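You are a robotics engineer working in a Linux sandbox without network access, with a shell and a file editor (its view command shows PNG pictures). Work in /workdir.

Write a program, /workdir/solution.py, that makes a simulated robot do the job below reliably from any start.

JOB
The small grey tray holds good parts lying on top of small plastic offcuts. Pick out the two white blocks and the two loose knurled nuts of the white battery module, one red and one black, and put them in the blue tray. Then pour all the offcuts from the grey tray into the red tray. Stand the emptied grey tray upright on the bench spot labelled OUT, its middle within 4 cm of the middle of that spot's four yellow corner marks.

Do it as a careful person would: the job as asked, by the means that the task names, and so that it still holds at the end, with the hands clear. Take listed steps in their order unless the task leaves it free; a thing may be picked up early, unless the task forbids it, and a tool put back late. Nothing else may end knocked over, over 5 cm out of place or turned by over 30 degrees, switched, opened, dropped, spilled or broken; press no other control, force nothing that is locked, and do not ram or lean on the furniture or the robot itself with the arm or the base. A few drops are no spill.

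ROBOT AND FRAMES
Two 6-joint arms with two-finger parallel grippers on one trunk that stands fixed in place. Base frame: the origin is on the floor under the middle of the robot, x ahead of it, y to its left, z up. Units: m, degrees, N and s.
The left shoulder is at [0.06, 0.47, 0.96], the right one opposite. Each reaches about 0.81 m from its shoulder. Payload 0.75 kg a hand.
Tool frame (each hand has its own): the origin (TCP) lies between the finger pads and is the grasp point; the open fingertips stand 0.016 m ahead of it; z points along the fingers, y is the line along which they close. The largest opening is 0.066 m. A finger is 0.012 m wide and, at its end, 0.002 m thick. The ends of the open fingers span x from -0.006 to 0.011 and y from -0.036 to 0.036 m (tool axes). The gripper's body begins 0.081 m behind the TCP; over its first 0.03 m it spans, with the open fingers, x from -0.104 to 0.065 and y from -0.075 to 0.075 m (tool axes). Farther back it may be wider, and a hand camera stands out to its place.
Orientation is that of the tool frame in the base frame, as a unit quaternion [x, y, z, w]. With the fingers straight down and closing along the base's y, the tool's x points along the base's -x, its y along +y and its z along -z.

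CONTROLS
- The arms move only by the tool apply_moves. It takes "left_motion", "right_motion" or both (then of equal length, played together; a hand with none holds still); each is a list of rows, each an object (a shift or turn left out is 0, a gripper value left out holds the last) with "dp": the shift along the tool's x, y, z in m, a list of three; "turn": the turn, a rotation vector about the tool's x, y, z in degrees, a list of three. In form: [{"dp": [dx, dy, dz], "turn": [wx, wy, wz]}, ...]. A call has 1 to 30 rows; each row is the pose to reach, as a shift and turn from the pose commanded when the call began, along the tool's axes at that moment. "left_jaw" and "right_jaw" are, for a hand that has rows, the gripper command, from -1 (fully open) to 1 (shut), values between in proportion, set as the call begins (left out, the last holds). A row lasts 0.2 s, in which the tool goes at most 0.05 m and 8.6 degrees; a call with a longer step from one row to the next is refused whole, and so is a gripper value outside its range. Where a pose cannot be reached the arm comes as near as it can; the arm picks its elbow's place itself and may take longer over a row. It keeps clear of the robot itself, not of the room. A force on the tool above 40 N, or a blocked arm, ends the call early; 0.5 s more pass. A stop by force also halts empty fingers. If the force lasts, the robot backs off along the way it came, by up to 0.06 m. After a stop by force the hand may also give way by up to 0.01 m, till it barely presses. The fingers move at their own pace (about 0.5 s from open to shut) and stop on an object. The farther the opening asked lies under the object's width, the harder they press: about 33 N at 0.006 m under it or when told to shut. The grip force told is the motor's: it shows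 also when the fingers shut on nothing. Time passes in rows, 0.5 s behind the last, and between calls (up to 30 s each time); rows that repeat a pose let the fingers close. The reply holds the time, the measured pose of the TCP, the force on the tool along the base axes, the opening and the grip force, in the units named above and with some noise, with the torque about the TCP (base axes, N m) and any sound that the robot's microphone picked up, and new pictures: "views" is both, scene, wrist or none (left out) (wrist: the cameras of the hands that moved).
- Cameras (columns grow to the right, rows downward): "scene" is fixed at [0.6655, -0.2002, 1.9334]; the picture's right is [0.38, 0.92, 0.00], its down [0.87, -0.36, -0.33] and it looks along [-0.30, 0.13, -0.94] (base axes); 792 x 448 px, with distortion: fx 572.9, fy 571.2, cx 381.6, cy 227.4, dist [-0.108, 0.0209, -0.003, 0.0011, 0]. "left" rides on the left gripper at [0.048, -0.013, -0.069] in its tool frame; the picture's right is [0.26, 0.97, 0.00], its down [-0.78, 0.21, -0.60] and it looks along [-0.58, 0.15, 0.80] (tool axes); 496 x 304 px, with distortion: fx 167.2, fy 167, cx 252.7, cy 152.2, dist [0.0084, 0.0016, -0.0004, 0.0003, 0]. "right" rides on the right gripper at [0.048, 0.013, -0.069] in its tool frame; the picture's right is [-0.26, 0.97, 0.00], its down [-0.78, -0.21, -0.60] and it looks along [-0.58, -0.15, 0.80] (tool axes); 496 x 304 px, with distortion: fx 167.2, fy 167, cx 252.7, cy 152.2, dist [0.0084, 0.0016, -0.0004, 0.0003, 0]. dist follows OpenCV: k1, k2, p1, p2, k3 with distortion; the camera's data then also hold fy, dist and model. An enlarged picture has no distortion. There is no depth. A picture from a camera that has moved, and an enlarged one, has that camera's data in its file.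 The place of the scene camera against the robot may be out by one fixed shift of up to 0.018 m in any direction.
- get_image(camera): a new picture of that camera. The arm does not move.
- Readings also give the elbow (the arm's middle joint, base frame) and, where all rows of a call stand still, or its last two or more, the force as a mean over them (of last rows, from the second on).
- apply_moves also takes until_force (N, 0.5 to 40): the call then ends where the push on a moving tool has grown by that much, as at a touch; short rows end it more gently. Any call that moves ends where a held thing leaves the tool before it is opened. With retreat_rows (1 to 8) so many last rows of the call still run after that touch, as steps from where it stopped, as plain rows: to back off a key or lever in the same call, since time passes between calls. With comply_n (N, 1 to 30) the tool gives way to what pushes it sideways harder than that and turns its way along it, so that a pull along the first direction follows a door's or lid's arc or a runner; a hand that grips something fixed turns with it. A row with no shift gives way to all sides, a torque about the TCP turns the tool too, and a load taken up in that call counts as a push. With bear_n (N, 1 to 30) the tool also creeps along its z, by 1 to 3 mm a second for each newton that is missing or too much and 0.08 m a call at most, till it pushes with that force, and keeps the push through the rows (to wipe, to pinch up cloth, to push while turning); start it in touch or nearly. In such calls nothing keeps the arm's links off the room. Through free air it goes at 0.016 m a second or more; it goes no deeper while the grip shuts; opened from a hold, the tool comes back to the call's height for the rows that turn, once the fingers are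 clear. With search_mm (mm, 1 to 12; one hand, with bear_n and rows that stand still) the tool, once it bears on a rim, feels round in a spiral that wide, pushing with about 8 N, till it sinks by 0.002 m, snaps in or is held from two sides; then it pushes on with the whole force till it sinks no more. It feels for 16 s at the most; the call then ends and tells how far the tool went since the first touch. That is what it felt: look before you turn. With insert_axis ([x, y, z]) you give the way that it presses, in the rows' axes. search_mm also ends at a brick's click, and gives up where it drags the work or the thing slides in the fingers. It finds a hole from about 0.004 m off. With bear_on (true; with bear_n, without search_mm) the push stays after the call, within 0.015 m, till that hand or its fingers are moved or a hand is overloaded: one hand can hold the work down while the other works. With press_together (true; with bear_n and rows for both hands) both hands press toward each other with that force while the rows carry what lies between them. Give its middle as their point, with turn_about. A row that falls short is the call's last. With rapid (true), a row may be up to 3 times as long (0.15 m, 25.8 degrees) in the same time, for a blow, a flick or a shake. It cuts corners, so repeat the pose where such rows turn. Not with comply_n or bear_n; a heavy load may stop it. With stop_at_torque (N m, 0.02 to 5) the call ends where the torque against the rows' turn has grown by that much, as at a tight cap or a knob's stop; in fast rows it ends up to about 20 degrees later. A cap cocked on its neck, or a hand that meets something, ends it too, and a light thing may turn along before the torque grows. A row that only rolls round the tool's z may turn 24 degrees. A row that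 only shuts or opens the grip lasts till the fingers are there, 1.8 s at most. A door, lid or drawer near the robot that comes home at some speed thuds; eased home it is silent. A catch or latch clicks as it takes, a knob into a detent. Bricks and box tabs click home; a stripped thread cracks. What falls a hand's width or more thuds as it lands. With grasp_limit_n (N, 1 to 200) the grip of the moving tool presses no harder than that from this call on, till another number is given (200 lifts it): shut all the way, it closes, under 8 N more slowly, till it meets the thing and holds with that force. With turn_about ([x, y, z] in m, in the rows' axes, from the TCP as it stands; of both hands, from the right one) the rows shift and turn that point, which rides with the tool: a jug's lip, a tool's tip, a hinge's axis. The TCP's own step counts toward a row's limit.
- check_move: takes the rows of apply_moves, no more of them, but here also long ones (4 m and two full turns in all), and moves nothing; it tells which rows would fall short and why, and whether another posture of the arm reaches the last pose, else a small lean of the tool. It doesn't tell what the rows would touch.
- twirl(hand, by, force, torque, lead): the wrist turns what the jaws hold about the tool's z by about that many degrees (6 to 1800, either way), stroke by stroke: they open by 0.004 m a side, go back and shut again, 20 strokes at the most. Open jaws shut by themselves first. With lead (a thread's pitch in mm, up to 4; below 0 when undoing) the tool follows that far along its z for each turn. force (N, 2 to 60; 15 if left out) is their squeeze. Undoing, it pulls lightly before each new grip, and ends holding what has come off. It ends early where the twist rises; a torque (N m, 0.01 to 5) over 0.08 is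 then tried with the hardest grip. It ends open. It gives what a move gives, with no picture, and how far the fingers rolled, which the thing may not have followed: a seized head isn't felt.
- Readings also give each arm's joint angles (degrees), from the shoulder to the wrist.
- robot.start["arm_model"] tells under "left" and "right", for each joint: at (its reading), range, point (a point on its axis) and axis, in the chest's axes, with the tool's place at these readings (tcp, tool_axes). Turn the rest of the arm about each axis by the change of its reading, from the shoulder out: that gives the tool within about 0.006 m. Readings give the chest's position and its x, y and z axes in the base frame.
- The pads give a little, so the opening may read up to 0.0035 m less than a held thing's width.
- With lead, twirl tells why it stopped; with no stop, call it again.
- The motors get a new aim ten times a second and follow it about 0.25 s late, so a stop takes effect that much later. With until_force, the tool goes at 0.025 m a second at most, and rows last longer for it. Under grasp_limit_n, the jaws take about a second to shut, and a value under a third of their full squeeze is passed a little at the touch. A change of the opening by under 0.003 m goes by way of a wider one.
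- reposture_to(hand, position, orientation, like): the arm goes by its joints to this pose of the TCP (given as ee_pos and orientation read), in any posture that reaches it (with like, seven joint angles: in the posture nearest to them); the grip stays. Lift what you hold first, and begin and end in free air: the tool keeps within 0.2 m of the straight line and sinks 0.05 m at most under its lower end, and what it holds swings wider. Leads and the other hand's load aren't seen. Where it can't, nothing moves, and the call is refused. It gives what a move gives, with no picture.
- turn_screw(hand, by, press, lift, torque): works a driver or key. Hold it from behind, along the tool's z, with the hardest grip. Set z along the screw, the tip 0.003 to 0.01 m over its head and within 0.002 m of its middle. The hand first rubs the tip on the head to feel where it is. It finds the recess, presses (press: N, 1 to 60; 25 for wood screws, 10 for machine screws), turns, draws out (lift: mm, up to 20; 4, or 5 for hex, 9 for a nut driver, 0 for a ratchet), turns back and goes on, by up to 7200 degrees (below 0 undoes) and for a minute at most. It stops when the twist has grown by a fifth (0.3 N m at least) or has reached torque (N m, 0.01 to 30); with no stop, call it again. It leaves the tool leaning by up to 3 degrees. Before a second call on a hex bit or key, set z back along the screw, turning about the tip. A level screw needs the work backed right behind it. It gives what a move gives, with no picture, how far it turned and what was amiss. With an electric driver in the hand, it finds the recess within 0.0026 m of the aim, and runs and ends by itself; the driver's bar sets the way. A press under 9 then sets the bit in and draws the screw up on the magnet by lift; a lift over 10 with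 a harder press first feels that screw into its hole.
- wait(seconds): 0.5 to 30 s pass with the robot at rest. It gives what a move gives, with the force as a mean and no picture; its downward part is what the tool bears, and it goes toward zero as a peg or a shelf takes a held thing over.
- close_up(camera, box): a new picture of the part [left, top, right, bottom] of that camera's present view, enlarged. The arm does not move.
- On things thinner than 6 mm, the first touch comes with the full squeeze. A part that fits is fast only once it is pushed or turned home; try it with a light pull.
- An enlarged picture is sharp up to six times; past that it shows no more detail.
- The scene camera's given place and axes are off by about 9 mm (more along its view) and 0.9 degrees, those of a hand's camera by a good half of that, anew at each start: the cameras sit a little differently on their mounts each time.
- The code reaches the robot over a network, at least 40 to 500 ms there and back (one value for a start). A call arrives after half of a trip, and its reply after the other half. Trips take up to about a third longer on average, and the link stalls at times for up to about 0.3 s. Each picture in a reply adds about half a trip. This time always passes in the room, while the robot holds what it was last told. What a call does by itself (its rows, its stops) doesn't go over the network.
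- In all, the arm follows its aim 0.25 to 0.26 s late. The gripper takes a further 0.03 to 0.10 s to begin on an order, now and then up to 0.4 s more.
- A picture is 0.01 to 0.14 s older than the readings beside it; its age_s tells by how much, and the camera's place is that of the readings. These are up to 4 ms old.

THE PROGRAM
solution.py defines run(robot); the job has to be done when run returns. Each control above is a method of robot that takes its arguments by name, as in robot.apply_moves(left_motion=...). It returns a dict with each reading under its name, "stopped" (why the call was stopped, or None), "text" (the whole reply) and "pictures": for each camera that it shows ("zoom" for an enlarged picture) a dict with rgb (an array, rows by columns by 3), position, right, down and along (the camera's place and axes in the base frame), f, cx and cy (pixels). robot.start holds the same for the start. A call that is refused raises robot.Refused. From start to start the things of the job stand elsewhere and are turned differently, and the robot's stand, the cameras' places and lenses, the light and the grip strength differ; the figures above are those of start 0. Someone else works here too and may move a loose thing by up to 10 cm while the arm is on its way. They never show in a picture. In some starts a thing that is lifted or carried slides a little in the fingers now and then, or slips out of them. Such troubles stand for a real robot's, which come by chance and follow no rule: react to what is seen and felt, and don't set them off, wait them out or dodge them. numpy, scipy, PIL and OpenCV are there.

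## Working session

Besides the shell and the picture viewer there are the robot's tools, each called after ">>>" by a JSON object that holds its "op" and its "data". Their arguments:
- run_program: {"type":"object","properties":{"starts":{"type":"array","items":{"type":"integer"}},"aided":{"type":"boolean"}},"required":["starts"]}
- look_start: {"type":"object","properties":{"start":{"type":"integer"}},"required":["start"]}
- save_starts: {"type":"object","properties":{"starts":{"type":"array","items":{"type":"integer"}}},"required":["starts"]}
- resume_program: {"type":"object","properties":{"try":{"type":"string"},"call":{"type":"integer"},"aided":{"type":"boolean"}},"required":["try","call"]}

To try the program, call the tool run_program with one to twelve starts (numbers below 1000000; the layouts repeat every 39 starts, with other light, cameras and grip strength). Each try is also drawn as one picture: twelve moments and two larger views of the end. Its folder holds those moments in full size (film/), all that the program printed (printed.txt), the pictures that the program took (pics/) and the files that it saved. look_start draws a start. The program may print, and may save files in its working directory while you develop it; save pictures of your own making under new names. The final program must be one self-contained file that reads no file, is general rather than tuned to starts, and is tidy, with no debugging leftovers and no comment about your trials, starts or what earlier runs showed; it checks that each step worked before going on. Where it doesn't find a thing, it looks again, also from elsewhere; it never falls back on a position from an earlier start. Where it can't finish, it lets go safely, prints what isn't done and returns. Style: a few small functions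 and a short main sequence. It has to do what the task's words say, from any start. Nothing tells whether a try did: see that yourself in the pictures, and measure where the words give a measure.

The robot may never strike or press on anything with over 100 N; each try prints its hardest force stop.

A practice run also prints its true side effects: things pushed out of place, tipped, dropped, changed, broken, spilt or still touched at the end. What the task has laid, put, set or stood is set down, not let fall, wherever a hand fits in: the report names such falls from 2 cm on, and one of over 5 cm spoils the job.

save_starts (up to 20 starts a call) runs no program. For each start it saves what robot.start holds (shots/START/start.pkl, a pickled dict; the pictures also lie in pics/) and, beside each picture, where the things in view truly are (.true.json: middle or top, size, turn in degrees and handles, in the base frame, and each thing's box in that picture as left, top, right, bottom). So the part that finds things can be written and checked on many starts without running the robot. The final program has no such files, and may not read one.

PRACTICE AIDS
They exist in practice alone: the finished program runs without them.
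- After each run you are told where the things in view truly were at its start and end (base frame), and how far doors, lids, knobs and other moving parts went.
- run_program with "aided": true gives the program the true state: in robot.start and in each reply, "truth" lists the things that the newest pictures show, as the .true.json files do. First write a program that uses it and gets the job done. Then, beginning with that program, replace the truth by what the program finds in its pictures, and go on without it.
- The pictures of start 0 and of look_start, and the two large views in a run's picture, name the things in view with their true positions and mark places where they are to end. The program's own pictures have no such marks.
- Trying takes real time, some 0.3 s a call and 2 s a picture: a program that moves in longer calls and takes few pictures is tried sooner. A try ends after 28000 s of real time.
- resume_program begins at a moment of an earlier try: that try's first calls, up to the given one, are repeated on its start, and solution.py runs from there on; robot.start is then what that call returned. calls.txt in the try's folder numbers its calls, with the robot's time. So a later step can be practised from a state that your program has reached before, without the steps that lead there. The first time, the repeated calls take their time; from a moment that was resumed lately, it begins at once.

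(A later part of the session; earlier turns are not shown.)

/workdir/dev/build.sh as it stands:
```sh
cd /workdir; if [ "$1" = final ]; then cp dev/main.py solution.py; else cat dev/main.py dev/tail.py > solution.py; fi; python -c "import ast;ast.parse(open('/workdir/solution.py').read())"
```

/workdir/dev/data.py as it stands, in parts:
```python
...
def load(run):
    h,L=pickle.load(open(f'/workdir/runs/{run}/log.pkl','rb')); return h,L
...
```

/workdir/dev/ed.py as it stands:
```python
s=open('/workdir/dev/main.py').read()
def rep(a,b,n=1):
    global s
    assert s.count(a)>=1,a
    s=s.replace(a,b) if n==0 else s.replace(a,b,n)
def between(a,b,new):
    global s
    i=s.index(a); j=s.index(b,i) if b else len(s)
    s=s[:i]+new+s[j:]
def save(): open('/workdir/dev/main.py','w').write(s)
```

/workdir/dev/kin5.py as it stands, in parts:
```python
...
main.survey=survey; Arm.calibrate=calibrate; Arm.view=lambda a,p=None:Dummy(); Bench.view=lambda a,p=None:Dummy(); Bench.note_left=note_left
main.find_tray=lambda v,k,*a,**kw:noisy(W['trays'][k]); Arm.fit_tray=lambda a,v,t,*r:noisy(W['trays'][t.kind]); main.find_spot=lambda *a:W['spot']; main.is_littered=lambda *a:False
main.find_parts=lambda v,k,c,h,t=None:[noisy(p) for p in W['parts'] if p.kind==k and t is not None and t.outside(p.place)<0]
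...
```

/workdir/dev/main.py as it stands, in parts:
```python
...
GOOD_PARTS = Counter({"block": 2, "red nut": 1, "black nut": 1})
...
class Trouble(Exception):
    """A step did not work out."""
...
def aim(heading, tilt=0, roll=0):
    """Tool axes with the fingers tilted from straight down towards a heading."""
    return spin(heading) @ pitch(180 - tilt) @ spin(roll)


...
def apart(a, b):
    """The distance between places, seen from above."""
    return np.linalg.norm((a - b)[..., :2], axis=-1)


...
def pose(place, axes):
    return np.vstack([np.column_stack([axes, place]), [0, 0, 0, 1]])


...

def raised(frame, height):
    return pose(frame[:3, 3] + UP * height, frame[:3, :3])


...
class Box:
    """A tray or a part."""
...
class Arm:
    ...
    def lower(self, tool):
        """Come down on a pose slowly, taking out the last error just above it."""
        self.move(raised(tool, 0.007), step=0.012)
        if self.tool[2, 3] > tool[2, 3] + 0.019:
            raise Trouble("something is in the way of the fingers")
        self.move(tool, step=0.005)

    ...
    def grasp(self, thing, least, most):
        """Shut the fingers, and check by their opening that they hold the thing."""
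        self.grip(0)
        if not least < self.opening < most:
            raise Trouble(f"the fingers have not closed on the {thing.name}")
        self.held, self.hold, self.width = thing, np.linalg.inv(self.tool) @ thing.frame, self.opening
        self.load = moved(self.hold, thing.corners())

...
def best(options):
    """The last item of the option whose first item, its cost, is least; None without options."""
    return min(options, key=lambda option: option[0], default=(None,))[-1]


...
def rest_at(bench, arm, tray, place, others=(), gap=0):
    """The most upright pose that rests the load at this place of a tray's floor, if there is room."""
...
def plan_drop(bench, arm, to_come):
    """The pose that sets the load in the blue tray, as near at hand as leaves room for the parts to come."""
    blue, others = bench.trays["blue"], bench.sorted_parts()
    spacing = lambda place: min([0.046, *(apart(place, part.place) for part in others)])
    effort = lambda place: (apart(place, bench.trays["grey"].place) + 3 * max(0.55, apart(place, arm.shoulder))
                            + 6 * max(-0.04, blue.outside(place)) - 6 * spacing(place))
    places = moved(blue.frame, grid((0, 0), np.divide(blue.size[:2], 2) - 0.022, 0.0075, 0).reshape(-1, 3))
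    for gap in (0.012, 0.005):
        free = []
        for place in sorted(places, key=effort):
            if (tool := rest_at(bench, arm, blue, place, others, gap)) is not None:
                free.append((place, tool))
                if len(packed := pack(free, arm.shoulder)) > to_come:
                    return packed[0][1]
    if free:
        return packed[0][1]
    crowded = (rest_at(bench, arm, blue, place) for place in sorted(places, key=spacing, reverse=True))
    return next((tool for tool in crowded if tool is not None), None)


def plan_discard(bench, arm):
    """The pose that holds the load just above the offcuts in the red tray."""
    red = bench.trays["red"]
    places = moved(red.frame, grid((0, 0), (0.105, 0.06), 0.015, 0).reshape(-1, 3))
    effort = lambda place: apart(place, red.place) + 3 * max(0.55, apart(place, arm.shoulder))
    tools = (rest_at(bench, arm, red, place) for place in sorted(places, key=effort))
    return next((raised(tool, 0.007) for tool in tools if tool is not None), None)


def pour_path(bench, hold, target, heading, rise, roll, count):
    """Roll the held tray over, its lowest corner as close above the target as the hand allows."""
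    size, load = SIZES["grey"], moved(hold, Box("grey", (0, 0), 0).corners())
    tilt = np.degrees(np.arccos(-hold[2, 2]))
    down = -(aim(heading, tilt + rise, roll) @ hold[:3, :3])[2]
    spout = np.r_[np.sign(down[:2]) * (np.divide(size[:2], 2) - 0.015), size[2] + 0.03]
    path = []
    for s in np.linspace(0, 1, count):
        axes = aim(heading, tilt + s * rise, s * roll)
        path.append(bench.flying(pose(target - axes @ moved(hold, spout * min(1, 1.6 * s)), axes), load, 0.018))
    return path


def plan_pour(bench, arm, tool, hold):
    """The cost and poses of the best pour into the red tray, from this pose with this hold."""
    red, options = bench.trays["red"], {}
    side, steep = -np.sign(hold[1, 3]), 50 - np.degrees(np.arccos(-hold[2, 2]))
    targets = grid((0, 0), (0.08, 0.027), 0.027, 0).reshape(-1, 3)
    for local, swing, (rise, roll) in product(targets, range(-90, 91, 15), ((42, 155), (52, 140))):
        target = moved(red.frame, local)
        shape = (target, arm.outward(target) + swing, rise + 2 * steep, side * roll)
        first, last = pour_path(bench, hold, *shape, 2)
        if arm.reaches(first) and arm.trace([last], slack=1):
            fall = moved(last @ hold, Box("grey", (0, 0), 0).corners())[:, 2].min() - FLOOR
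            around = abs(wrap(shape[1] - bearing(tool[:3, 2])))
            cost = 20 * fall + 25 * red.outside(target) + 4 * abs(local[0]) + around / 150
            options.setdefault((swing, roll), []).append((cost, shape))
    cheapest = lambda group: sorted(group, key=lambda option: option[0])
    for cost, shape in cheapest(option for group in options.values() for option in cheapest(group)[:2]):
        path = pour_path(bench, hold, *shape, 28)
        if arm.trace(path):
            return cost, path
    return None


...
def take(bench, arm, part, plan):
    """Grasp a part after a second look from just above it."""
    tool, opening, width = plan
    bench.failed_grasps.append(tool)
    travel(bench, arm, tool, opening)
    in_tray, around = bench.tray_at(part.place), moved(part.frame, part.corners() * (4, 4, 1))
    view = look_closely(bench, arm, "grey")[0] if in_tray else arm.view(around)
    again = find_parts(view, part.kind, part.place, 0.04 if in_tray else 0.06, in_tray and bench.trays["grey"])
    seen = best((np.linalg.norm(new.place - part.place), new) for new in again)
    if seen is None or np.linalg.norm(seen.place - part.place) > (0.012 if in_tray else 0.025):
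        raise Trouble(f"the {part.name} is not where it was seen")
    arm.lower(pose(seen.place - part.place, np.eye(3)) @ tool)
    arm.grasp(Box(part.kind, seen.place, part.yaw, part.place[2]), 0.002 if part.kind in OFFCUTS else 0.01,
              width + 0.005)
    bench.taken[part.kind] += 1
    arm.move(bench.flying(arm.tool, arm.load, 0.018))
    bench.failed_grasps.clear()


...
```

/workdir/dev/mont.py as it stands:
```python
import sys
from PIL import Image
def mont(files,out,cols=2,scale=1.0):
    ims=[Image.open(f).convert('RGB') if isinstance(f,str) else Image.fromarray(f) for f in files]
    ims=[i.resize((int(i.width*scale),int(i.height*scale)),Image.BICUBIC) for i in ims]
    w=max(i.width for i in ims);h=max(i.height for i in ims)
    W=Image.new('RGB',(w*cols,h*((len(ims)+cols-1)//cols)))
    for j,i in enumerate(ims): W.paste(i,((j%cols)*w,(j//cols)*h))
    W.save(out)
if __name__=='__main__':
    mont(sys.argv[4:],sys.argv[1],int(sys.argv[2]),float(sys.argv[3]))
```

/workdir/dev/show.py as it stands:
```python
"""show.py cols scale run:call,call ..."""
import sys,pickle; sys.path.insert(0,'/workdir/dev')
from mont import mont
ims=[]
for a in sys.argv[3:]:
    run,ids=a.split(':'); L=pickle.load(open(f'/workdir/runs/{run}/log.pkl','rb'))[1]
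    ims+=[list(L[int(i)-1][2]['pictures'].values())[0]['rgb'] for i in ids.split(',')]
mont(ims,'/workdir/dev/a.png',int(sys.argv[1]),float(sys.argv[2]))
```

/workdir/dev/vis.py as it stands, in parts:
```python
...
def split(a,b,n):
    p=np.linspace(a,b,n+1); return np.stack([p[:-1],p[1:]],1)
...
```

```bash
cd /workdir && awk '/look_for_spill/{f=1} f' runs/039_start17/log.txt | grep -E "spill|find_parts|plan_grasp|TROUBLE|grip" | cut -c1-170 | head -50; echo; grep -B8 -A4 TROUBLE runs/039_start60/log.txt | cut -c1-170
```

```text
#118 203s look_for_spill [ 402. -224.] [ 426. -160.] 
#121 210s find_parts white offcut[ 384.7 -176.7]-80 white offcut[ 422.2 -170.2]63 white offcut[307.4 -63.8]-90 
#121 210s find_parts dark offcut[ 593.2 -376.3]-71 dark offcut[ 447.3 -154. ]-5 dark offcut[ 392.  -229.6]45 dark offcut[324.  -28.9]-35 
#121 210s plan_grasp [ 394.3 -227.3  896.5] h45 t0 o28 
#123 214s find_parts dark offcut[ 392.5 -229.4]45 
#126 218s grip 0.0 -> 12.8 [ 394.7 -228.3  896.3] h45 t0 
#135 234s grip 23.8 -> 23.8 [344.8  20.1 910.2] h61 t0 
#140 244s look_for_spill [ 426. -160.] 
#143 251s find_parts white offcut[ 387.8 -176.2]-79 white offcut[ 424.9 -171.8]63 white offcut[312. -61.]-90 
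#143 251s find_parts dark offcut[ 451.7 -151.2]-6 
#143 251s plan_grasp [ 426.4 -168.8  896.5] h63 t0 o28 
#145 255s find_parts white offcut[ 385.2 -171.4]-76 
#149 263s look_for_spill [ 426. -160.] 
#152 270s find_parts white offcut[ 386.3 -175.4]-76 white offcut[ 422.  -170.1]60 white offcut[ 565.1 -181.4]-67 
#152 270s find_parts dark offcut[ 451.3 -151.6]0 dark offcut[ 392.9 -171. ]-63 
#152 270s plan_grasp [ 425.6 -163.9  894.6] h60 t20 o25 
#154 273s find_parts white offcut[ 385.  -175.7]-77 
#158 281s look_for_spill [ 426. -160.] 
#161 289s find_parts white offcut[ 388.2 -176.9]-81 white offcut[ 566.5 -178.1]-73 white offcut[ 425.8 -174.3]63 white offcut[ 310.1 -276.7]0 
#161 289s find_parts dark offcut[ 451.2 -150.6]-6 
#161 289s plan_grasp [ 427.3 -171.3  896.5] h63 t0 o28 
#167 301s look_for_spill [ 426. -162.] 
#170 308s find_parts white offcut[ 387.9 -176.5]-79 white offcut[ 425.1 -172. ]63 white offcut[312.2 -61.1]-90 white offcut[ 565.6 -180.3]-78 
#170 308s find_parts dark offcut[ 451.5 -151.6]-6 
#170 308s plan_grasp [ 426.6 -169.   896.5] h63 t0 o28 
#176 320s look_for_spill [ 426. -160.] 
#179 327s find_parts white offcut[ 385.8 -175.3]-76 
#179 327s find_parts dark offcut[ 451.2 -152.1]-5 dark offcut[ 392.5 -172. ]-63 
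#179 327s plan_grasp [ 454.5 -152.4  896.5] h-5 t0 o28 
#181 331s find_parts dark offcut[ 450.7 -149.8]-4 
#184 336s grip 0.0 -> 12.8 [ 453.4 -150.2  895.4] h-5 t0 
#192 349s grip 23.8 -> 23.8 [341.3  17.3 912.4] h60 t5 
#196 357s look_for_spill [ 408. -170.] 
#199 364s find_parts white offcut[ 389.4 -176. ]-79 white offcut[ 427.3 -171.5]63 white offcut[312.5 -61.2]-90 
#199 364s find_parts dark offcut[ 269.7 -111.5]-90 
#199 364s plan_grasp [ 428.8 -168.5  896.5] h63 t0 o28 
#205 376s look_for_spill [ 406. -170.] 
#208 383s find_parts white offcut[ 387.7 -175.1]-78 white offcut[ 567.2 -184. ]-82 
#208 383s plan_grasp [ 387.1 -171.8  896.5] h102 t0 o28 
#214 395s look_for_spill [ 408. -170.] 
#217 402s find_parts white offcut[ 390.4 -177.1]-80 white offcut[ 428.7 -174.7]63 white offcut[ 310.3 -277.7]0 
#217 402s plan_grasp [ 393.6 -176.5  896.5] h10 t0 o36 
#219 406s find_parts white offcut[ 391.8 -175.6]-77 
#222 410s grip 0.0 -> 20.8 [ 393.  -173.7  895.9] h11 t0 
#230 424s grip 31.8 -> 31.8 [345.3  18.8 912.8] h60 t0 
#234 432s look_for_spill [ 426. -170.] 
#237 439s find_parts white offcut[ 427. -172.]63 white offcut[314.4 -61.3]-90 
#237 439s plan_grasp [ 428.5 -169.   896.5] h63 t0 o28 
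#239 443s find_parts white offcut[ 429.1 -166.3]63 
#242 447s grip 0.0 -> 0.0 [ 431.7 -162.5  896.3] h63 t1 

#89 132s move [ 389.1  -54.8 1056.9] h-113 t35 err [-0.3  0.4 -0.6] [ 0.1  0.2 -0.1] F[  9 -16   0] w22.2 
#90 132s fit_tray blue[ 427.4 -184. ]132 off [ 0.  -0.2  0.1  0.   0.3  3.7] 
#90 132s plan_drop [ 396.4 -181.6  910.1] h-63 t50 
#91 135s move [ 396.4 -181.6  940.1] h-63 t50 err [ 0.2  1.  -6. ] [-0.1  0.5  0. ] F[-14  29   0] w22.2 
#92 135s fit_tray None off [ 0.  -0.2  0.1  0.   0.3  3.7] 
#93 136s move [ 396.4 -181.6  917.1] h-63 t50 err [-0.3 -0.4 -1.4] [-0.1  0.6 -0.2] F[ 5 -6  6] w22.2 
#94 137s move [ 396.4 -181.6  910.1] h-63 t50 err [-1.  -1.1 -0.3] [0.1 0.1 0.2] F[ 18 -34  -1] w22.2 
#96 139s jump [ 395.7 -183.3  922.5] h-63 t50 err [-0.3 -0.7 -1.4] [ 0.1  0.  -0.1] F[ 0  1 -9] 
#96 grip TROUBLE the fingers were stopped
#96 let_go TROUBLE the fingers were stopped
#97 140s move [ 386.2 -166.2  941.6] h-63 t50 err [ 0.1 -0.2 -1.8] [-0.1  0.2 -0. ] F[ 16 -30   0] w33.0 
#97 140s let_go  
#98 142s move [ 366.3  -62.5 1056.5] h-69 t30 err [ 0.8 -1.1  5.4] [-0.1 -1.  -0. ] F[-1  1 -9] w66.0 
#99 142s fit_tray blue[ 428.7 -183.3]132 off [0.  0.  0.1 0.3 0.  4. ] 
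```

```bash
cd /workdir && for r in 039_start60 038_start60 039_start141; do echo $r; grep -E "plan_drop|plan_grasp|find_parts.*-[12][0-9][0-9]" runs/$r/log.txt | head -24 | cut -c1-150; done; python dev/show.py 3 0.85 039_start17:121,145,239 039_start60:36,66,100
```

```text
039_start60
#17 24s plan_grasp [469.7 117.9 912.9] h-90 t20 o34 
#24 34s plan_drop [ 439.2 -138.3  913.2] h-58 t45 
#33 46s find_parts block[ 444.3 -145.6]-56 
#37 53s plan_grasp [468.  184.6 912.9] h-90 t20 o31 
#44 63s plan_drop [ 396.8 -147.   912. ] h-61 t40 
#53 75s find_parts block[ 396.4 -141.3]-63 block[ 444.1 -145.6]-56 
#57 82s plan_grasp [482.7 150.9 907.9] h-0 t20 o37 
#63 90s plan_drop [ 399.1 -183.3  911. ] h-63 t50 
#67 98s plan_drop [ 348.  -151.2  910.1] h-65 t35 
#76 109s find_parts block[ 395.5 -141.3]-63 block[ 443.2 -145.6]-57 
#76 109s find_parts red nut[ 350.8 -156.9]45 
#80 116s plan_grasp [455.1 149.7 907.5] h-1 t0 o37 
#86 124s plan_drop [ 397.5 -182.1  910.1] h-63 t50 
#90 132s plan_drop [ 396.4 -181.6  910.1] h-63 t50 
#100 142s find_parts block[ 394.9 -141.4]-65 block[ 443.8 -147.4]-58 
#100 142s find_parts red nut[ 353.6 -156.9]-45 
#100 142s find_parts black nut[ 401.6 -206.6]0 
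#134 204s plan_grasp [405.3 160.4 896.9] h-40 t20 o28 
#153 232s plan_grasp [369.6 157.7 896.9] h14 t20 o28 
#172 260s plan_grasp [438.5 105.1 896.9] h-90 t20 o28 
#192 291s plan_grasp [453.5 155.5 896.9] h45 t20 o28 
038_start60
#17 24s plan_grasp [468.5 117.8 912.9] h-90 t20 o31 
#24 34s plan_drop [ 439.1 -138.6  913.3] h-58 t45 
#33 45s find_parts block[ 442.6 -142.8]-60 
#37 52s plan_grasp [467.2 184.8 912.9] h-90 t20 o31 
#44 62s plan_drop [ 390.4 -162.1  912.7] h-62 t45 
#53 74s find_parts block[ 390.4 -157.4]-63 block[ 441.8 -142.8]-59 
#57 80s plan_grasp [482.9 150.  907.9] h-1 t20 o37 
#63 88s plan_drop [ 343.9 -146.5  910. ] h-65 t35 
#72 100s find_parts block[ 389.7 -157.3]-63 block[ 441.5 -143. ]-60 
#72 100s find_parts red nut[ 345.8 -151.4]-90 
#76 106s plan_grasp [454.2 149.7 907.5] h-1 t0 o37 
#82 114s plan_drop [ 402.2 -101.6  910. ] h-59 t30 
#91 126s find_parts block[ 389.6 -157.4]-63 block[ 441.2 -143.3]-61 
#91 126s find_parts red nut[ 345.6 -151.1]-90 
#91 126s find_parts black nut[ 407.7 -111.5]0 
039_start141
#15 21s plan_grasp [367.5  64.4 912.9] h-90 t20 o31 
#22 32s plan_drop [ 407.4 -131.8  912.8] h-60 t40 
#31 44s find_parts block[ 406.8 -137.1]-61 
#34 48s plan_grasp [365.  132.  912.9] h-90 t20 o31 
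#41 59s plan_drop [ 390.1 -191.5  913.8] h-63 t50 
#45 67s plan_drop [ 389.2 -191.3  913.8] h-63 t50 
#54 81s find_parts block[ 384. -195.]-65 block[ 406.  -137.7]-61 
#57 84s plan_grasp [380.6  95.8 907.9] h-2 t20 o37 
#63 93s plan_drop [ 341.2 -134.2  910.3] h-65 t30 
#72 106s find_parts block[ 383.2 -197.1]-65 block[ 405.1 -139.8]-61 
#72 106s find_parts red nut[ 346.6 -139.1]0 
#75 109s plan_grasp [352.9  95.  907.5] h-2 t0 o37 
#81 118s plan_drop [ 428.1 -174.6  910.3] h-60 t50 
#85 126s plan_drop [ 427.6 -174.4  910.3] h-60 t50 
#95 141s find_parts block[ 382.9 -198.4]-65 block[ 404.9 -141.2]-61 
#95 141s find_parts red nut[ 346.5 -140.2]0 
#95 141s find_parts black nut[ 436.9 -194.1]0 
#129 206s plan_grasp [275.2  50.7 896.9] h-66 t10 o28 
#149 237s plan_grasp [250.4  62.7 896.9] h-156 t20 o28 
#160 260s find_parts dark offcut[ 199.4 -125.1]-90 dark offcut[217.7 146.5]63 dark offcut[296.9  15. ]74 dark offcut[193.6 -83.8]-5 dark offcut[201.5 
#160 260s plan_grasp [252.3  64.7 896.5] h25 t0 o28 
#180 294s plan_grasp [301.7  19.6 896.9] h-17 t20 o36 
#200 325s plan_grasp [347.7  96.6 896.9] h-63 t20 o28 Traceback (most recent call last):
  File "/workdir/dev/show.py", line 7, in <module>
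    ims+=[list(L[int(i)-1][2]['pictures'].values())[0]['rgb'] for i in ids.split(',')]
          ~~~~~~~~~~~~~~~~~~~~~~~~~~~~~~~~~~~~~~~~~^^^
IndexError: list index out of range
```

View /workdir/dev/a.png

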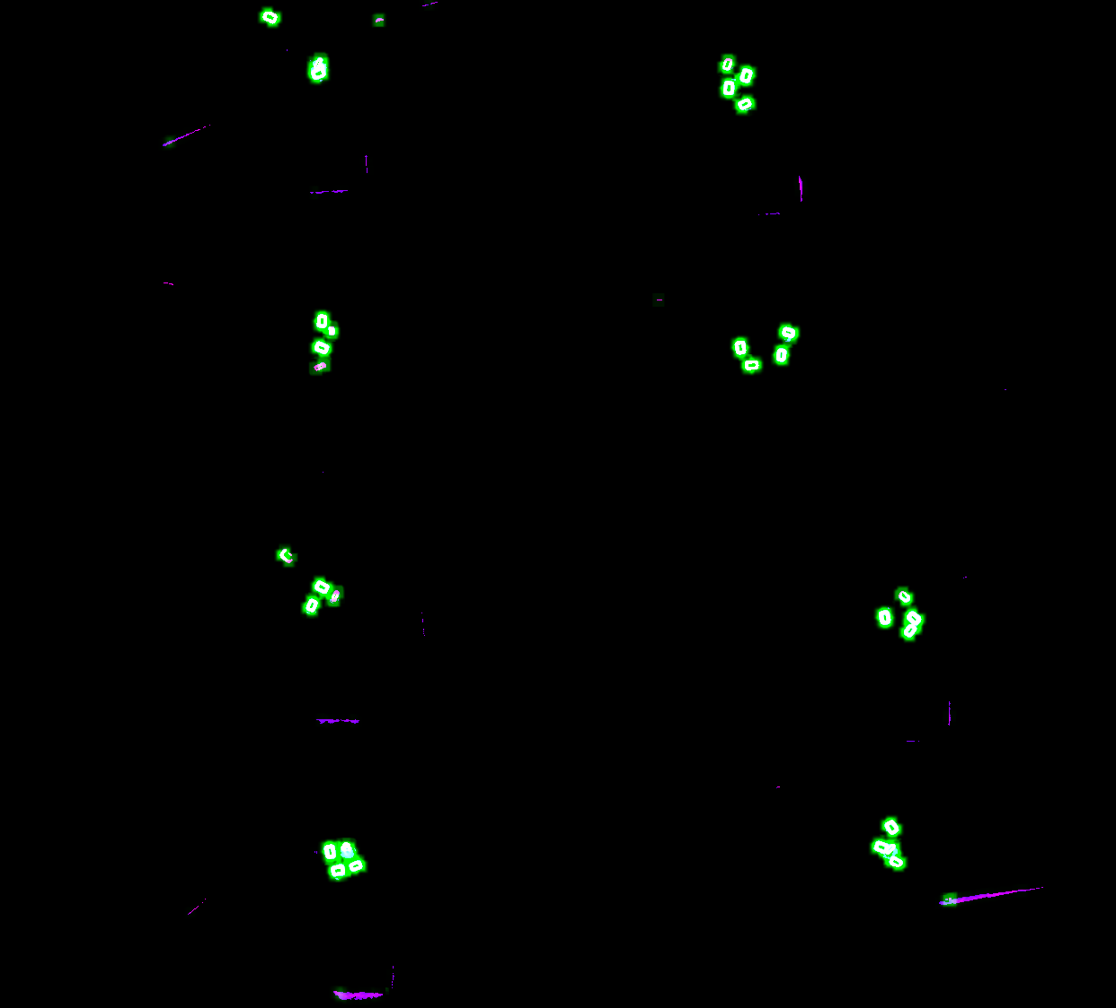

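```bash
cd /workdir/dev && python - <<'E'
from ed import *
rep('''    for gap in (0.012, 0.005):
        free = []
        for place in sorted(places, key=effort):
            if (tool := rest_at(bench, arm, blue, place, others, gap)) is not None:
''','''    for gap, tilt in ((0.012, 42), (0.005, 42), (0.005, 90)):
        free = []
        for place in sorted(places, key=effort):
            tool = rest_at(bench, arm, blue, place, others, gap)
            if tool is not None and tilt_of(tool @ arm.hold) < tilt:
''')
rep('''def raised(frame, height):''','''def tilt_of(frame):
    return np.degrees(np.arccos(min(1, abs(frame[2, 2]))))


def raised(frame, height):''')
rep('''    tilt = np.degrees(np.arccos(-hold[2, 2]))
    down = -(aim(heading, tilt + rise, roll)''','''    tilt = tilt_of(hold)
    down = -(aim(heading, tilt + rise, roll)''')
rep('''50 - np.degrees(np.arccos(-hold[2, 2]))''','''50 - tilt_of(hold)''')
rep('''    effort = lambda place: apart(place, red.place) + 3 * max(0.55, apart(place, arm.shoulder))
''','''    effort = lambda place: (apart(place, red.place) + 3 * max(0.55, apart(place, arm.shoulder))
                            - 6 * min(0.03, apart(place, np.array(bench.dropped_at)).min()))
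''')
between('''    seen = best((np.linalg.norm(new.place - part.place), new) for new in again)''','''    bench.taken[part.kind] += 1''','''    seen = best((np.linalg.norm(new.place - part.place), new) for new in again)
    if seen is None or np.linalg.norm(seen.place - part.place) > (0.012 if in_tray else 0.025):
        if part.kind in GOOD_PARTS:
            raise Trouble(f"the {part.name} is not where it was seen")
        seen = part
    arm.lower(pose(seen.place - part.place, np.eye(3)) @ tool)
    thinnest = 0.01 if part.kind in GOOD_PARTS else 0.002
    arm.grasp(Box(part.kind, seen.place, part.yaw, part.place[2]), thinnest, width + 0.005)
''')
save()
E
cd .. && python - <<'E'
import pickle,glob,os
for d in sorted(glob.glob('runs/*_start*')):
    if not os.path.exists(d+'/log.pkl') or not os.path.exists(d+'/printed.txt'): continue
    p=open(d+'/printed.txt').read()
    if not ('slipped' in p or 'left the tool' in p): continue
    s,L=pickle.load(open(d+'/log.pkl','rb')); last=None
    for n,k,o in L:
        if 'truth' in o and o['truth']:
            T=o['truth']['things'] if isinstance(o['truth'],dict) else o['truth']
            P=[(t['name'][:5],t.get('tilt'),t['centre'][2]) for t in T if t['name'][:5] in('space','knurl') and t['centre'][2]<0.93]
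            if len(P)==4: last=P
    print(d,[l for l in p.split('\n') if l.startswith('drop')],last)
E
```

```text
runs/014_start38 [] None
runs/015_start50 [] None
runs/016_start53 [] None
runs/018_start55 ['drop block lift'] [('space', 0, 0.894), ('space', 90, 0.904), ('knurl', 17, 0.894), ('knurl', 16, 0.894)]
runs/018_start56 ['drop block lift', 'drop red nut lift', 'drop black nut lift', 'drop black nut carry'] [('space', 180, 0.894), ('space', 0, 0.893), ('knurl', 0, 0.891), ('knurl', 180, 0.891)]
runs/018_start57 ['drop block lift', 'drop red nut lift', 'drop black nut carry'] [('space', 0, 0.894), ('space', 0, 0.893), ('knurl', 0, 0.891), ('knurl', 90, 0.896)]
runs/018_start58 ['drop block carry', 'drop red nut lift', 'drop black nut lift'] [('space', 90, 0.897), ('space', 0, 0.893), ('knurl', 90, 0.896), ('knurl', 0, 0.891)]
runs/018_start59 ['drop block lift', 'drop red nut lift', 'drop black nut lift'] [('space', 0, 0.894), ('space', 180, 0.893), ('knurl', 0, 0.891), ('knurl', 90, 0.895)]
runs/018_start60 ['drop block lift', 'drop red nut carry', 'drop black nut lift'] [('space', 90, 0.897), ('space', 0, 0.893), ('knurl', 180, 0.891), ('knurl', 89, 0.895)]
runs/019_start38 [] None
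runs/022_start55 ['drop block carry', 'drop black nut lift', 'drop black nut lift'] [('space', 90, 0.902), ('space', 0, 0.893), ('knurl', 0, 0.891), ('knurl', 0, 0.891)]
runs/022_start59 ['drop block lift', 'drop red nut lift', 'drop black nut lift', 'drop black nut lift'] [('space', 0, 0.894), ('space', 90, 0.904), ('knurl', 0, 0.891), ('knurl', 0, 0.891)]
runs/022_start60 ['drop block carry', 'drop black nut lift', 'drop black nut lift'] [('space', 0, 0.894), ('space', 0, 0.893), ('knurl', 0, 0.891), ('knurl', 90, 0.896)]
runs/022_start61 ['drop red nut carry', 'drop black nut carry'] [('space', 0, 0.894), ('space', 0, 0.893), ('knurl', 180, 0.891), ('knurl', 0, 0.891)]
runs/022_start62 ['drop block lift', 'drop black nut lift', 'drop black nut carry'] [('space', 90, 0.902), ('space', 0, 0.893), ('knurl', 0, 0.891), ('knurl', 90, 0.895)]
runs/022_start63 ['drop red nut lift', 'drop black nut lift', 'drop black nut lift'] [('space', 0, 0.894), ('space', 0, 0.893), ('knurl', 0, 0.891), ('knurl', 180, 0.891)]
runs/025_start39 ["drop tray ('after', 1) [678.7 114.7 939.1] h-10 t49"] [('space', 0, 0.894), ('space', 0, 0.893), ('knurl', 0, 0.891), ('knurl', 0, 0.891)]
runs/025_start40 ["drop tray ('before', 0.3) [410.4 233.6 941. ] h8 t50"] [('space', 0, 0.894), ('space', 0, 0.893), ('knurl', 0, 0.891), ('knurl', 0, 0.891)]
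runs/025_start42 ["drop tray ('after', 1) [623.6 -15.5 947.6] h21 t50"] [('space', 0, 0.894), ('space', 0, 0.893), ('knurl', 0, 0.891), ('knurl', 0, 0.891)]
runs/025_start43 ["drop tray ('after', 1) [694.4 121.9 937.7] h-10 t49"] [('space', 0, 0.894), ('space', 0, 0.893), ('knurl', 0, 0.891), ('knurl', 0, 0.891)]
runs/025_start45 ["drop tray ('before', 0.3) [419.8 137.3 970.4] h-13 t50"] [('space', 0, 0.894), ('space', 0, 0.893), ('knurl', 0, 0.891), ('knurl', 0, 0.891)]
runs/030_start59 ['drop block lift', 'drop red nut lift', 'drop black nut lift', 'drop black nut lift'] [('space', 0, 0.894), ('space', 90, 0.897), ('knurl', 0, 0.891), ('knurl', 0, 0.891)]
runs/030_start62 ['drop block lift', 'drop black nut lift', 'drop black nut carry'] [('space', 180, 0.894), ('space', 0, 0.893), ('knurl', 0, 0.891), ('knurl', 180, 0.891)]
runs/030_start64 ['drop block lift', 'drop black nut lift', 'drop black nut lift'] [('space', 0, 0.894), ('space', 0, 0.893), ('knurl', 0, 0.891), ('knurl', 180, 0.891)]
runs/030_start67 ['drop block lift'] [('space', 0, 0.894), ('space', 0, 0.893), ('knurl', 90, 0.896), ('knurl', 0, 0.891)]
runs/038_start3 [] [('space', 0, 0.894), ('space', 90, 0.897), ('knurl', 0, 0.891), ('knurl', 0, 0.891)]
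```

```bash
cd /workdir && printf 'def run(robot):\n    pass\n' > solution.py; for r in 030_start62 030_start64 030_start67; do tail -n 1 runs/$r/calls.txt; done
```

```text
194 323.6 s apply_moves
219 326.6 s apply_moves
133 241.3 s apply_moves
```

>>> {"op": "resume_program", "data": {"try": "030_start64", "call": 219}}

```text
start 64: the program ran to its end; ended at 327 s after 0 calls; force stops 0; side effects: module/black nut tipped; picture: runs/040_start64/film.png
truly, at the start (base frame, m): spacer block middle [0.42, 0.066, 0.9], turned 90.0 degrees; busbar tray top [0.421, -0.207, 0.884], turned 168.0 degrees; spacer block middle [0.42, 0.135, 0.898], turned 89.0 degrees; knurled terminal nut middle [0.436, 0.098, 0.894], turned 89.0 degrees; knurled terminal nut middle [0.404, 0.099, 0.894], turned 92.0 degrees; scrap tray middle [0.42, 0.1, 0.9], turned 90.0 degrees; reject tray middle [0.402, 0.375, 0.9], turned 120.0 degrees; plastic offcut middle [0.435, 0.075, 0.887], turned 90.0 degrees; plastic offcut middle [0.435, 0.12, 0.887], turned 110.0 degrees; plastic offcut middle [0.405, 0.075, 0.887], turned 130.0 degrees; plastic offcut middle [0.405, 0.12, 0.887], turned 150.0 degrees; outfeed spot top [0.64, 0.13, 0.88], turned 90.0 degrees; busbar tray middle [0.421, -0.207, 0.89], turned 168.0 degrees; sponge middle [0.6, -0.375, 0.896]; knurled terminal nut middle [0.604, 0.4, 0.946], turned -87.0 degrees
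truly, at the end (base frame, m): spacer block middle [0.447, -0.178, 0.894], turned 127.0 degrees; busbar tray top [0.421, -0.208, 0.884], turned 168.0 degrees; spacer block middle [0.391, -0.184, 0.893], turned 115.0 degrees; knurled terminal nut middle [0.349, -0.196, 0.891], turned 38.0 degrees; knurled terminal nut middle [0.365, -0.159, 0.891], turned -60.0 degrees; scrap tray middle [0.634, 0.136, 0.9], turned 91.0 degrees; reject tray middle [0.402, 0.375, 0.9], turned 120.0 degrees; plastic offcut middle [0.409, 0.334, 0.887], turned 49.0 degrees; plastic offcut middle [0.353, 0.358, 0.887], turned 8.0 degrees; plastic offcut middle [0.382, 0.393, 0.887], turned 138.0 degrees; plastic offcut middle [0.4, 0.423, 0.891], turned 8.0 degrees; outfeed spot top [0.64, 0.13, 0.88], turned 90.0 degrees; knurled terminal nut middle [0.596, 0.54, 0.946], turned -87.0 degrees
truly, parts that move: test button slides from 0 (shut) to 3 (open) mm: -0 at the start, -0 to -0 on the way, -0 at the end; probe switch turns from 0 (shut) to 90 (open) degrees: 0 at the start, 0 to 0 on the way, 0 at the end; emergency stop button slides from 0 (shut) to 8 (open) mm: 0 at the start, 0 to 0 on the way, 0 at the end; test range dial turns from 0 (shut) to 90 (open) degrees: 0 at the start, 0 to 0 on the way, 0 at the end
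```

>>> {"op": "resume_program", "data": {"try": "030_start67", "call": 133}}

```text
start 67: the program ran to its end; ended at 241 s after 0 calls; force stops 0; side effects: none; picture: runs/041_start67/film.png
truly, at the start (base frame, m): spacer block middle [0.42, -0.234, 0.9], turned 90.0 degrees; busbar tray top [0.478, -0.408, 0.884], turned 49.0 degrees; spacer block middle [0.42, -0.165, 0.898], turned 89.0 degrees; knurled terminal nut middle [0.436, -0.202, 0.894], turned 89.0 degrees; knurled terminal nut middle [0.404, -0.201, 0.894], turned 92.0 degrees; scrap tray middle [0.42, -0.2, 0.9], turned 90.0 degrees; reject tray middle [0.372, 0.104, 0.9], turned 89.0 degrees; plastic offcut middle [0.435, -0.225, 0.887], turned 90.0 degrees; plastic offcut middle [0.435, -0.18, 0.887], turned 110.0 degrees; plastic offcut middle [0.405, -0.225, 0.887], turned 130.0 degrees; plastic offcut middle [0.405, -0.18, 0.887], turned 150.0 degrees; outfeed spot top [0.64, -0.17, 0.88], turned 90.0 degrees; busbar tray middle [0.478, -0.408, 0.89], turned 49.0 degrees; marker pen middle [0.549, 0.65, 0.889], turned 92.0 degrees; knurled terminal nut middle [0.596, 0.24, 0.946], turned -87.0 degrees
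truly, at the end (base frame, m): 
truly, parts that move: test button slides from 0 (shut) to 3 (open) mm: -0 at the start, -0 to -0 on the way, -0 at the end; probe switch turns from 0 (shut) to 90 (open) degrees: 0 at the start, 0 to 0 on the way, 0 at the end
```

```bash
cd /workdir && python - <<'E'
import pickle,sys; sys.path.insert(0,'dev')
from mont import mont
import re
ims=[]
for r in ('030_start62','030_start64','030_start59','038_start3','022_start61','022_start62'):
    s,L=pickle.load(open(f'runs/{r}/log.pkl','rb'))
    ids=[int(l.split()[0][1:]) for l in open(f'runs/{r}/log.txt') if 'fit_tray blue' in l]
    ids=[i for i in ids if L[i-1][0]=='close_up']
    ims.append(list(L[ids[-1]-1][2]['pictures'].values())[0]['rgb'])
mont(ims,'dev/a.png',3,1.0)
E
```

```text
(no output)
```

View /workdir/dev/a.png

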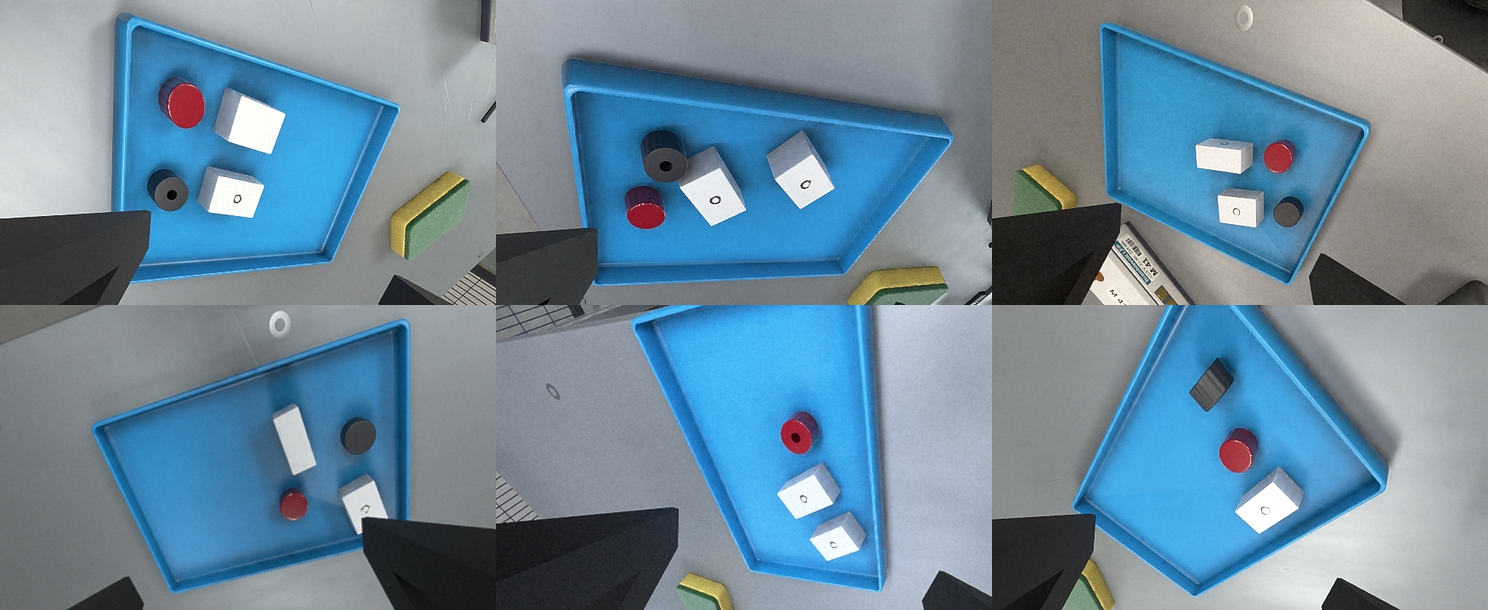

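```bash
cd /workdir/dev && cp main.py main_v9.py && sed -i 's/main.is_littered=lambda \*a:False/main.is_littered=lambda *a:False; Bench.look_for_spill=lambda b:[]/' kin.py kin5.py && (python kin5.py none 0:1 $(seq 0 19) > k1.txt & python kin5.py none 0:1 $(seq 20 38) > k2.txt; wait; cat k1.txt k2.txt | awk '{printf "%s\n", substr($0,3)}' | paste - - ); cat ds.py | head -60; cd ..; sh dev/build.sh final
```

```text
0  L blo 15(25) blo 15(25) red  5(15) bla 25(15) 	1  L blo 25(45) blo 30(40) red 25(35) bla 40(30) 
2  L blo 20(40) blo 25(35) red 20(30) bla 25(25) 	3  R blo  0( 0) blo  0( 0) red 10( 0) bla 10( 0) 
4  L blo 25(45) blo 20(40) red 30(40) bla 40(30) 	5  L blo 25(45) blo 35(45) red 15(35) bla 30(30) 
6  L blo 20(30) blo 20(30) red 15(25) bla 10(10) 	7  R blo  0( 0) blo  0( 0) red 10( 0) bla  0( 0) 
8  L blo 15(25) blo 20(30) red 20(30) bla 20(10) 	9  L blo 25(45) blo 30(50) red 15(35) bla 30(30) 
10  L blo 25(45) blo 35(45) red 10(30) bla 30(30) 	11  L blo 30(50) blo 30(50) red 20(40) bla 35(35) 
12  L blo 10(20) blo 10(20) red  5( 5) bla 15( 5) 	13  L blo 25(45) blo 20(40) red 20(40) bla 35(35) 
14  L blo 20(40) blo 20(40) red 10(30) bla 25(25) 	15  L blo 20(40) blo 20(40) red 10(30) bla 35(25) 
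16  L blo 20(40) blo 20(40) red 40(50) bla 20(20) 	17  R blo  0( 0) blo  0( 0) red 20( 0) bla 10( 0) 
18  L blo 15(15) blo 15(15) red  5( 5) bla  0( 0) 	19  L blo 25(35) blo 25(35) red 15(25) bla 30(20) 
20  L blo 15(25) blo 20(30) red  5(15) bla 15(15) 	21  L blo 25(45) blo 25(45) red 15(35) bla 30(30) 
22  L blo 25(45) blo 25(45) red 25(45) bla 30(30) 	23  L blo 20(40) blo 20(40) red 20(30) bla 25(25) 
24  L blo 20(40) blo 25(45) red 10(30) bla 40(30) 	25  L blo 30(50) blo 30(50) red 30(50) bla 10(40) 
26  L blo 20(40) blo 25(35) red 10(30) bla 25(25) 	27  L blo 15(15) blo 15(15) red  0(10) bla  0( 0) 
28  R blo  0( 0) blo  0( 0) red 10( 0) bla 10( 0) 	29  L blo 30(50) blo 30(50) red 25(45) bla 45(35) 
30  L blo 30(50) blo 25(45) red 20(40) bla 35(35) 	31  L blo  5(15) blo 15(25) red  0(10) bla 15( 5) 
32  L blo 10(20) blo 10(20) red  5(15) bla 15( 5) 	33  L blo 10(20) blo 15(25) red  5(15) bla 25(15) 
34  L blo 15(35) blo 15(35) red 20(30) bla 30(20) 	35  L blo 15(15) blo 10(20) red 10(10) bla  5( 5) 
36  L blo 20(40) blo 25(35) red 20(30) bla 30(20) 	37  R blo  0( 0) blo  0( 0) red 20( 0) bla  0( 0) 
38  R blo  0( 0) blo  0( 0) red 10( 0) bla 10( 0) 	
import sys,glob,pickle; sys.path.insert(0,'/workdir/dev')
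from main import *; import main; from mont import mont
TR=pickle.load(open('/workdir/dev/layouts.pkl','rb'))
def items(pattern='*'):
    for f in sorted(glob.glob(f'/workdir/dev/sets/{pattern}.pkl')):
        run=f.split('/')[-1][:-4]; n=int(run.split('start')[1]); start=pickle.load(open(f'/workdir/shots/{n%39}/start.pkl','rb'))
        for it in pickle.load(open(f,'rb')):
            class Rb: pass
            r=Rb(); r.start=start; arm=Arm(r,it['side'])
            for k in('joints','offsets','doubt','mount','opening'): setattr(arm,k,it[k])
            v=View(it['picture'],arm.tool@arm.mount)
            for side in (1,-1): v.hide(moved(arm.tool,fingers(arm.opening,[side])))
            yield run,it,arm,v,np.r_[TR[n%39]['scrap tray'][:2],BENCH]
def part_views(pattern='*'):
    for f in sorted(glob.glob(f'/workdir/dev/parts/{pattern}.pkl')):
        for it in pickle.load(open(f,'rb')):
            v=View(it['picture'],it['camera']); v.log[np.unpackbits(it['mask'])[:v.log[...,0].size].reshape(v.log.shape[:2])>0]=np.nan
            yield f.split('/')[-1][:-4],it,v,it['tray'] and Box(*it['tray'])
```

```bash
cd /workdir/dev && cat replay.py; echo ----; cat collect2.py; ls parts | tr '\n' ' '
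```

```text
"""replay(run, upto): rerun a run's own solution.py on its logged replies; returns its globals and the live objects."""
import sys,pickle,types,numpy as np
class End(BaseException): pass
class Fake:
    class Refused(Exception): pass
    def __init__(s,run,upto=None):
        s.start,s.log=pickle.load(open(f'/workdir/runs/{run}/log.pkl','rb')); s.i=0; s.upto=upto or len(s.log)
    def __getattr__(s,n):
        def f(**k):
            if s.i>=s.upto: raise End
            name,_,o=s.log[s.i]; s.i+=1
            if name!=n: print('diverged at',s.i,name,n); raise End
            return o
        return f
def replay(run,upto=None,patch=None,src=None):
    code=open(src or f'/workdir/runs/{run}/solution.py').read(); extra=code.split("print('calls', len(_LOG), 'clock', r.clock)")[-1] if "_LOG" in code else ""; code=code.split("# ---- development logging")[0]+extra.replace("def _run","def run").replace("_bx(g)","0")
    M=types.ModuleType('m'); exec(compile(code,'m','exec'),M.__dict__); live={}
    for c in('Bench','Arm'):
        def hook(cls):
            init=cls.__init__
            def w(self,*a): init(self,*a); live[getattr(self,'side','bench')]=self
            cls.__init__=w
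        hook(getattr(M,c))
    r=Fake(run,upto)
    if patch: patch(M,r)
    try: M.run(r)
    except End: pass
    return M,live,r
----
"""Gather the views that parts were searched in."""
import sys,glob,os,pickle; sys.path.insert(0,'/workdir/dev')
from replay import *
os.makedirs('dev/parts',exist_ok=True)
for d in sorted(glob.glob('runs/0[1-9]*_start*')):
    run=d.split('/')[1]; out=f'dev/parts/{run}.pkl'
    if os.path.exists(out) or not os.path.exists(d+'/log.pkl'): continue
    items={}; taken=[]
    def patch(M,r):
        fp=M.find_parts; tk=M.take
        def w(view,kind,centre,half,tray=None):
            items.setdefault(r.i,dict(i=r.i,picture=view.picture,camera=view.camera,mask=np.packbits(np.isnan(view.log[...,0])),tray=tray and (tray.kind,tray.place,tray.yaw),taken=list(taken),kinds=[],truth=r.log[r.i-1][2].get('truth'),centre=centre))['kinds'].append(kind)
            return fp(view,kind,centre,half,tray)
        def t(bench,arm,part,*a):
            o=tk(bench,arm,part,*a); taken.append(part.kind); return o
        def stop(*a): raise End
        M.find_parts=w; M.take=t; M.plan_pinch=stop; M.print=lambda *a:None
    replay(run,None,patch); pickle.dump(list(items.values()),open(out,'wb')); print(run,len(items),end='; ')
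010_start1.pkl 011_start1.pkl 011_start3.pkl 012_start0.pkl 012_start13.pkl 012_start2.pkl 012_start38.pkl 012_start4.pkl 012_start7.pkl 013_start2.pkl 013_start38.pkl 013_start39.pkl 013_start45.pkl 014_start2.pkl 014_start25.pkl 014_start29.pkl 014_start38.pkl 014_start39.pkl 014_start48.pkl 015_start40.pkl 015_start40.scene 015_start44.pkl 015_start44.scene 015_start47.pkl 015_start47.scene 015_start49.pkl 015_start49.scene 015_start50.pkl 015_start50.scene 015_start68.pkl 015_start68.scene 016_start40.pkl 016_start49.pkl 016_start51.pkl 016_start52.pkl 016_start53.pkl 016_start54.pkl 017_start0.pkl 017_start3.pkl 018_start55.pkl 018_start56.pkl 018_start57.pkl 018_start58.pkl 018_start59.pkl 018_start60.pkl 019_start38.pkl 019_start49.pkl 019_start50.pkl 019_start53.pkl 022_start55.pkl 022_start59.pkl 022_start60.pkl 022_start61.pkl 022_start62.pkl 022_start63.pkl 023_start100.pkl 023_start101.pkl 023_start102.pkl 023_start103.pkl 023_start104.pkl 023_start105.pkl 023_start106.pkl 023_start107.pkl 023_start108.pkl 023_start109.pkl 023_start110.pkl 023_start111.pkl 024_start112.pkl 024_start113.pkl 024_start114.pkl 024_start115.pkl 024_start116.pkl 024_start117.pkl 024_start118.pkl 024_start119.pkl 024_start120.pkl 024_start121.pkl 024_start122.pkl 024_start123.pkl 025_start39.pkl 025_start40.pkl 025_start42.pkl 025_start43.pkl 025_start45.pkl 026_start124.pkl 026_start125.pkl 026_start126.pkl 026_start127.pkl 026_start128.pkl 026_start129.pkl 026_start130.pkl 026_start131.pkl 
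```

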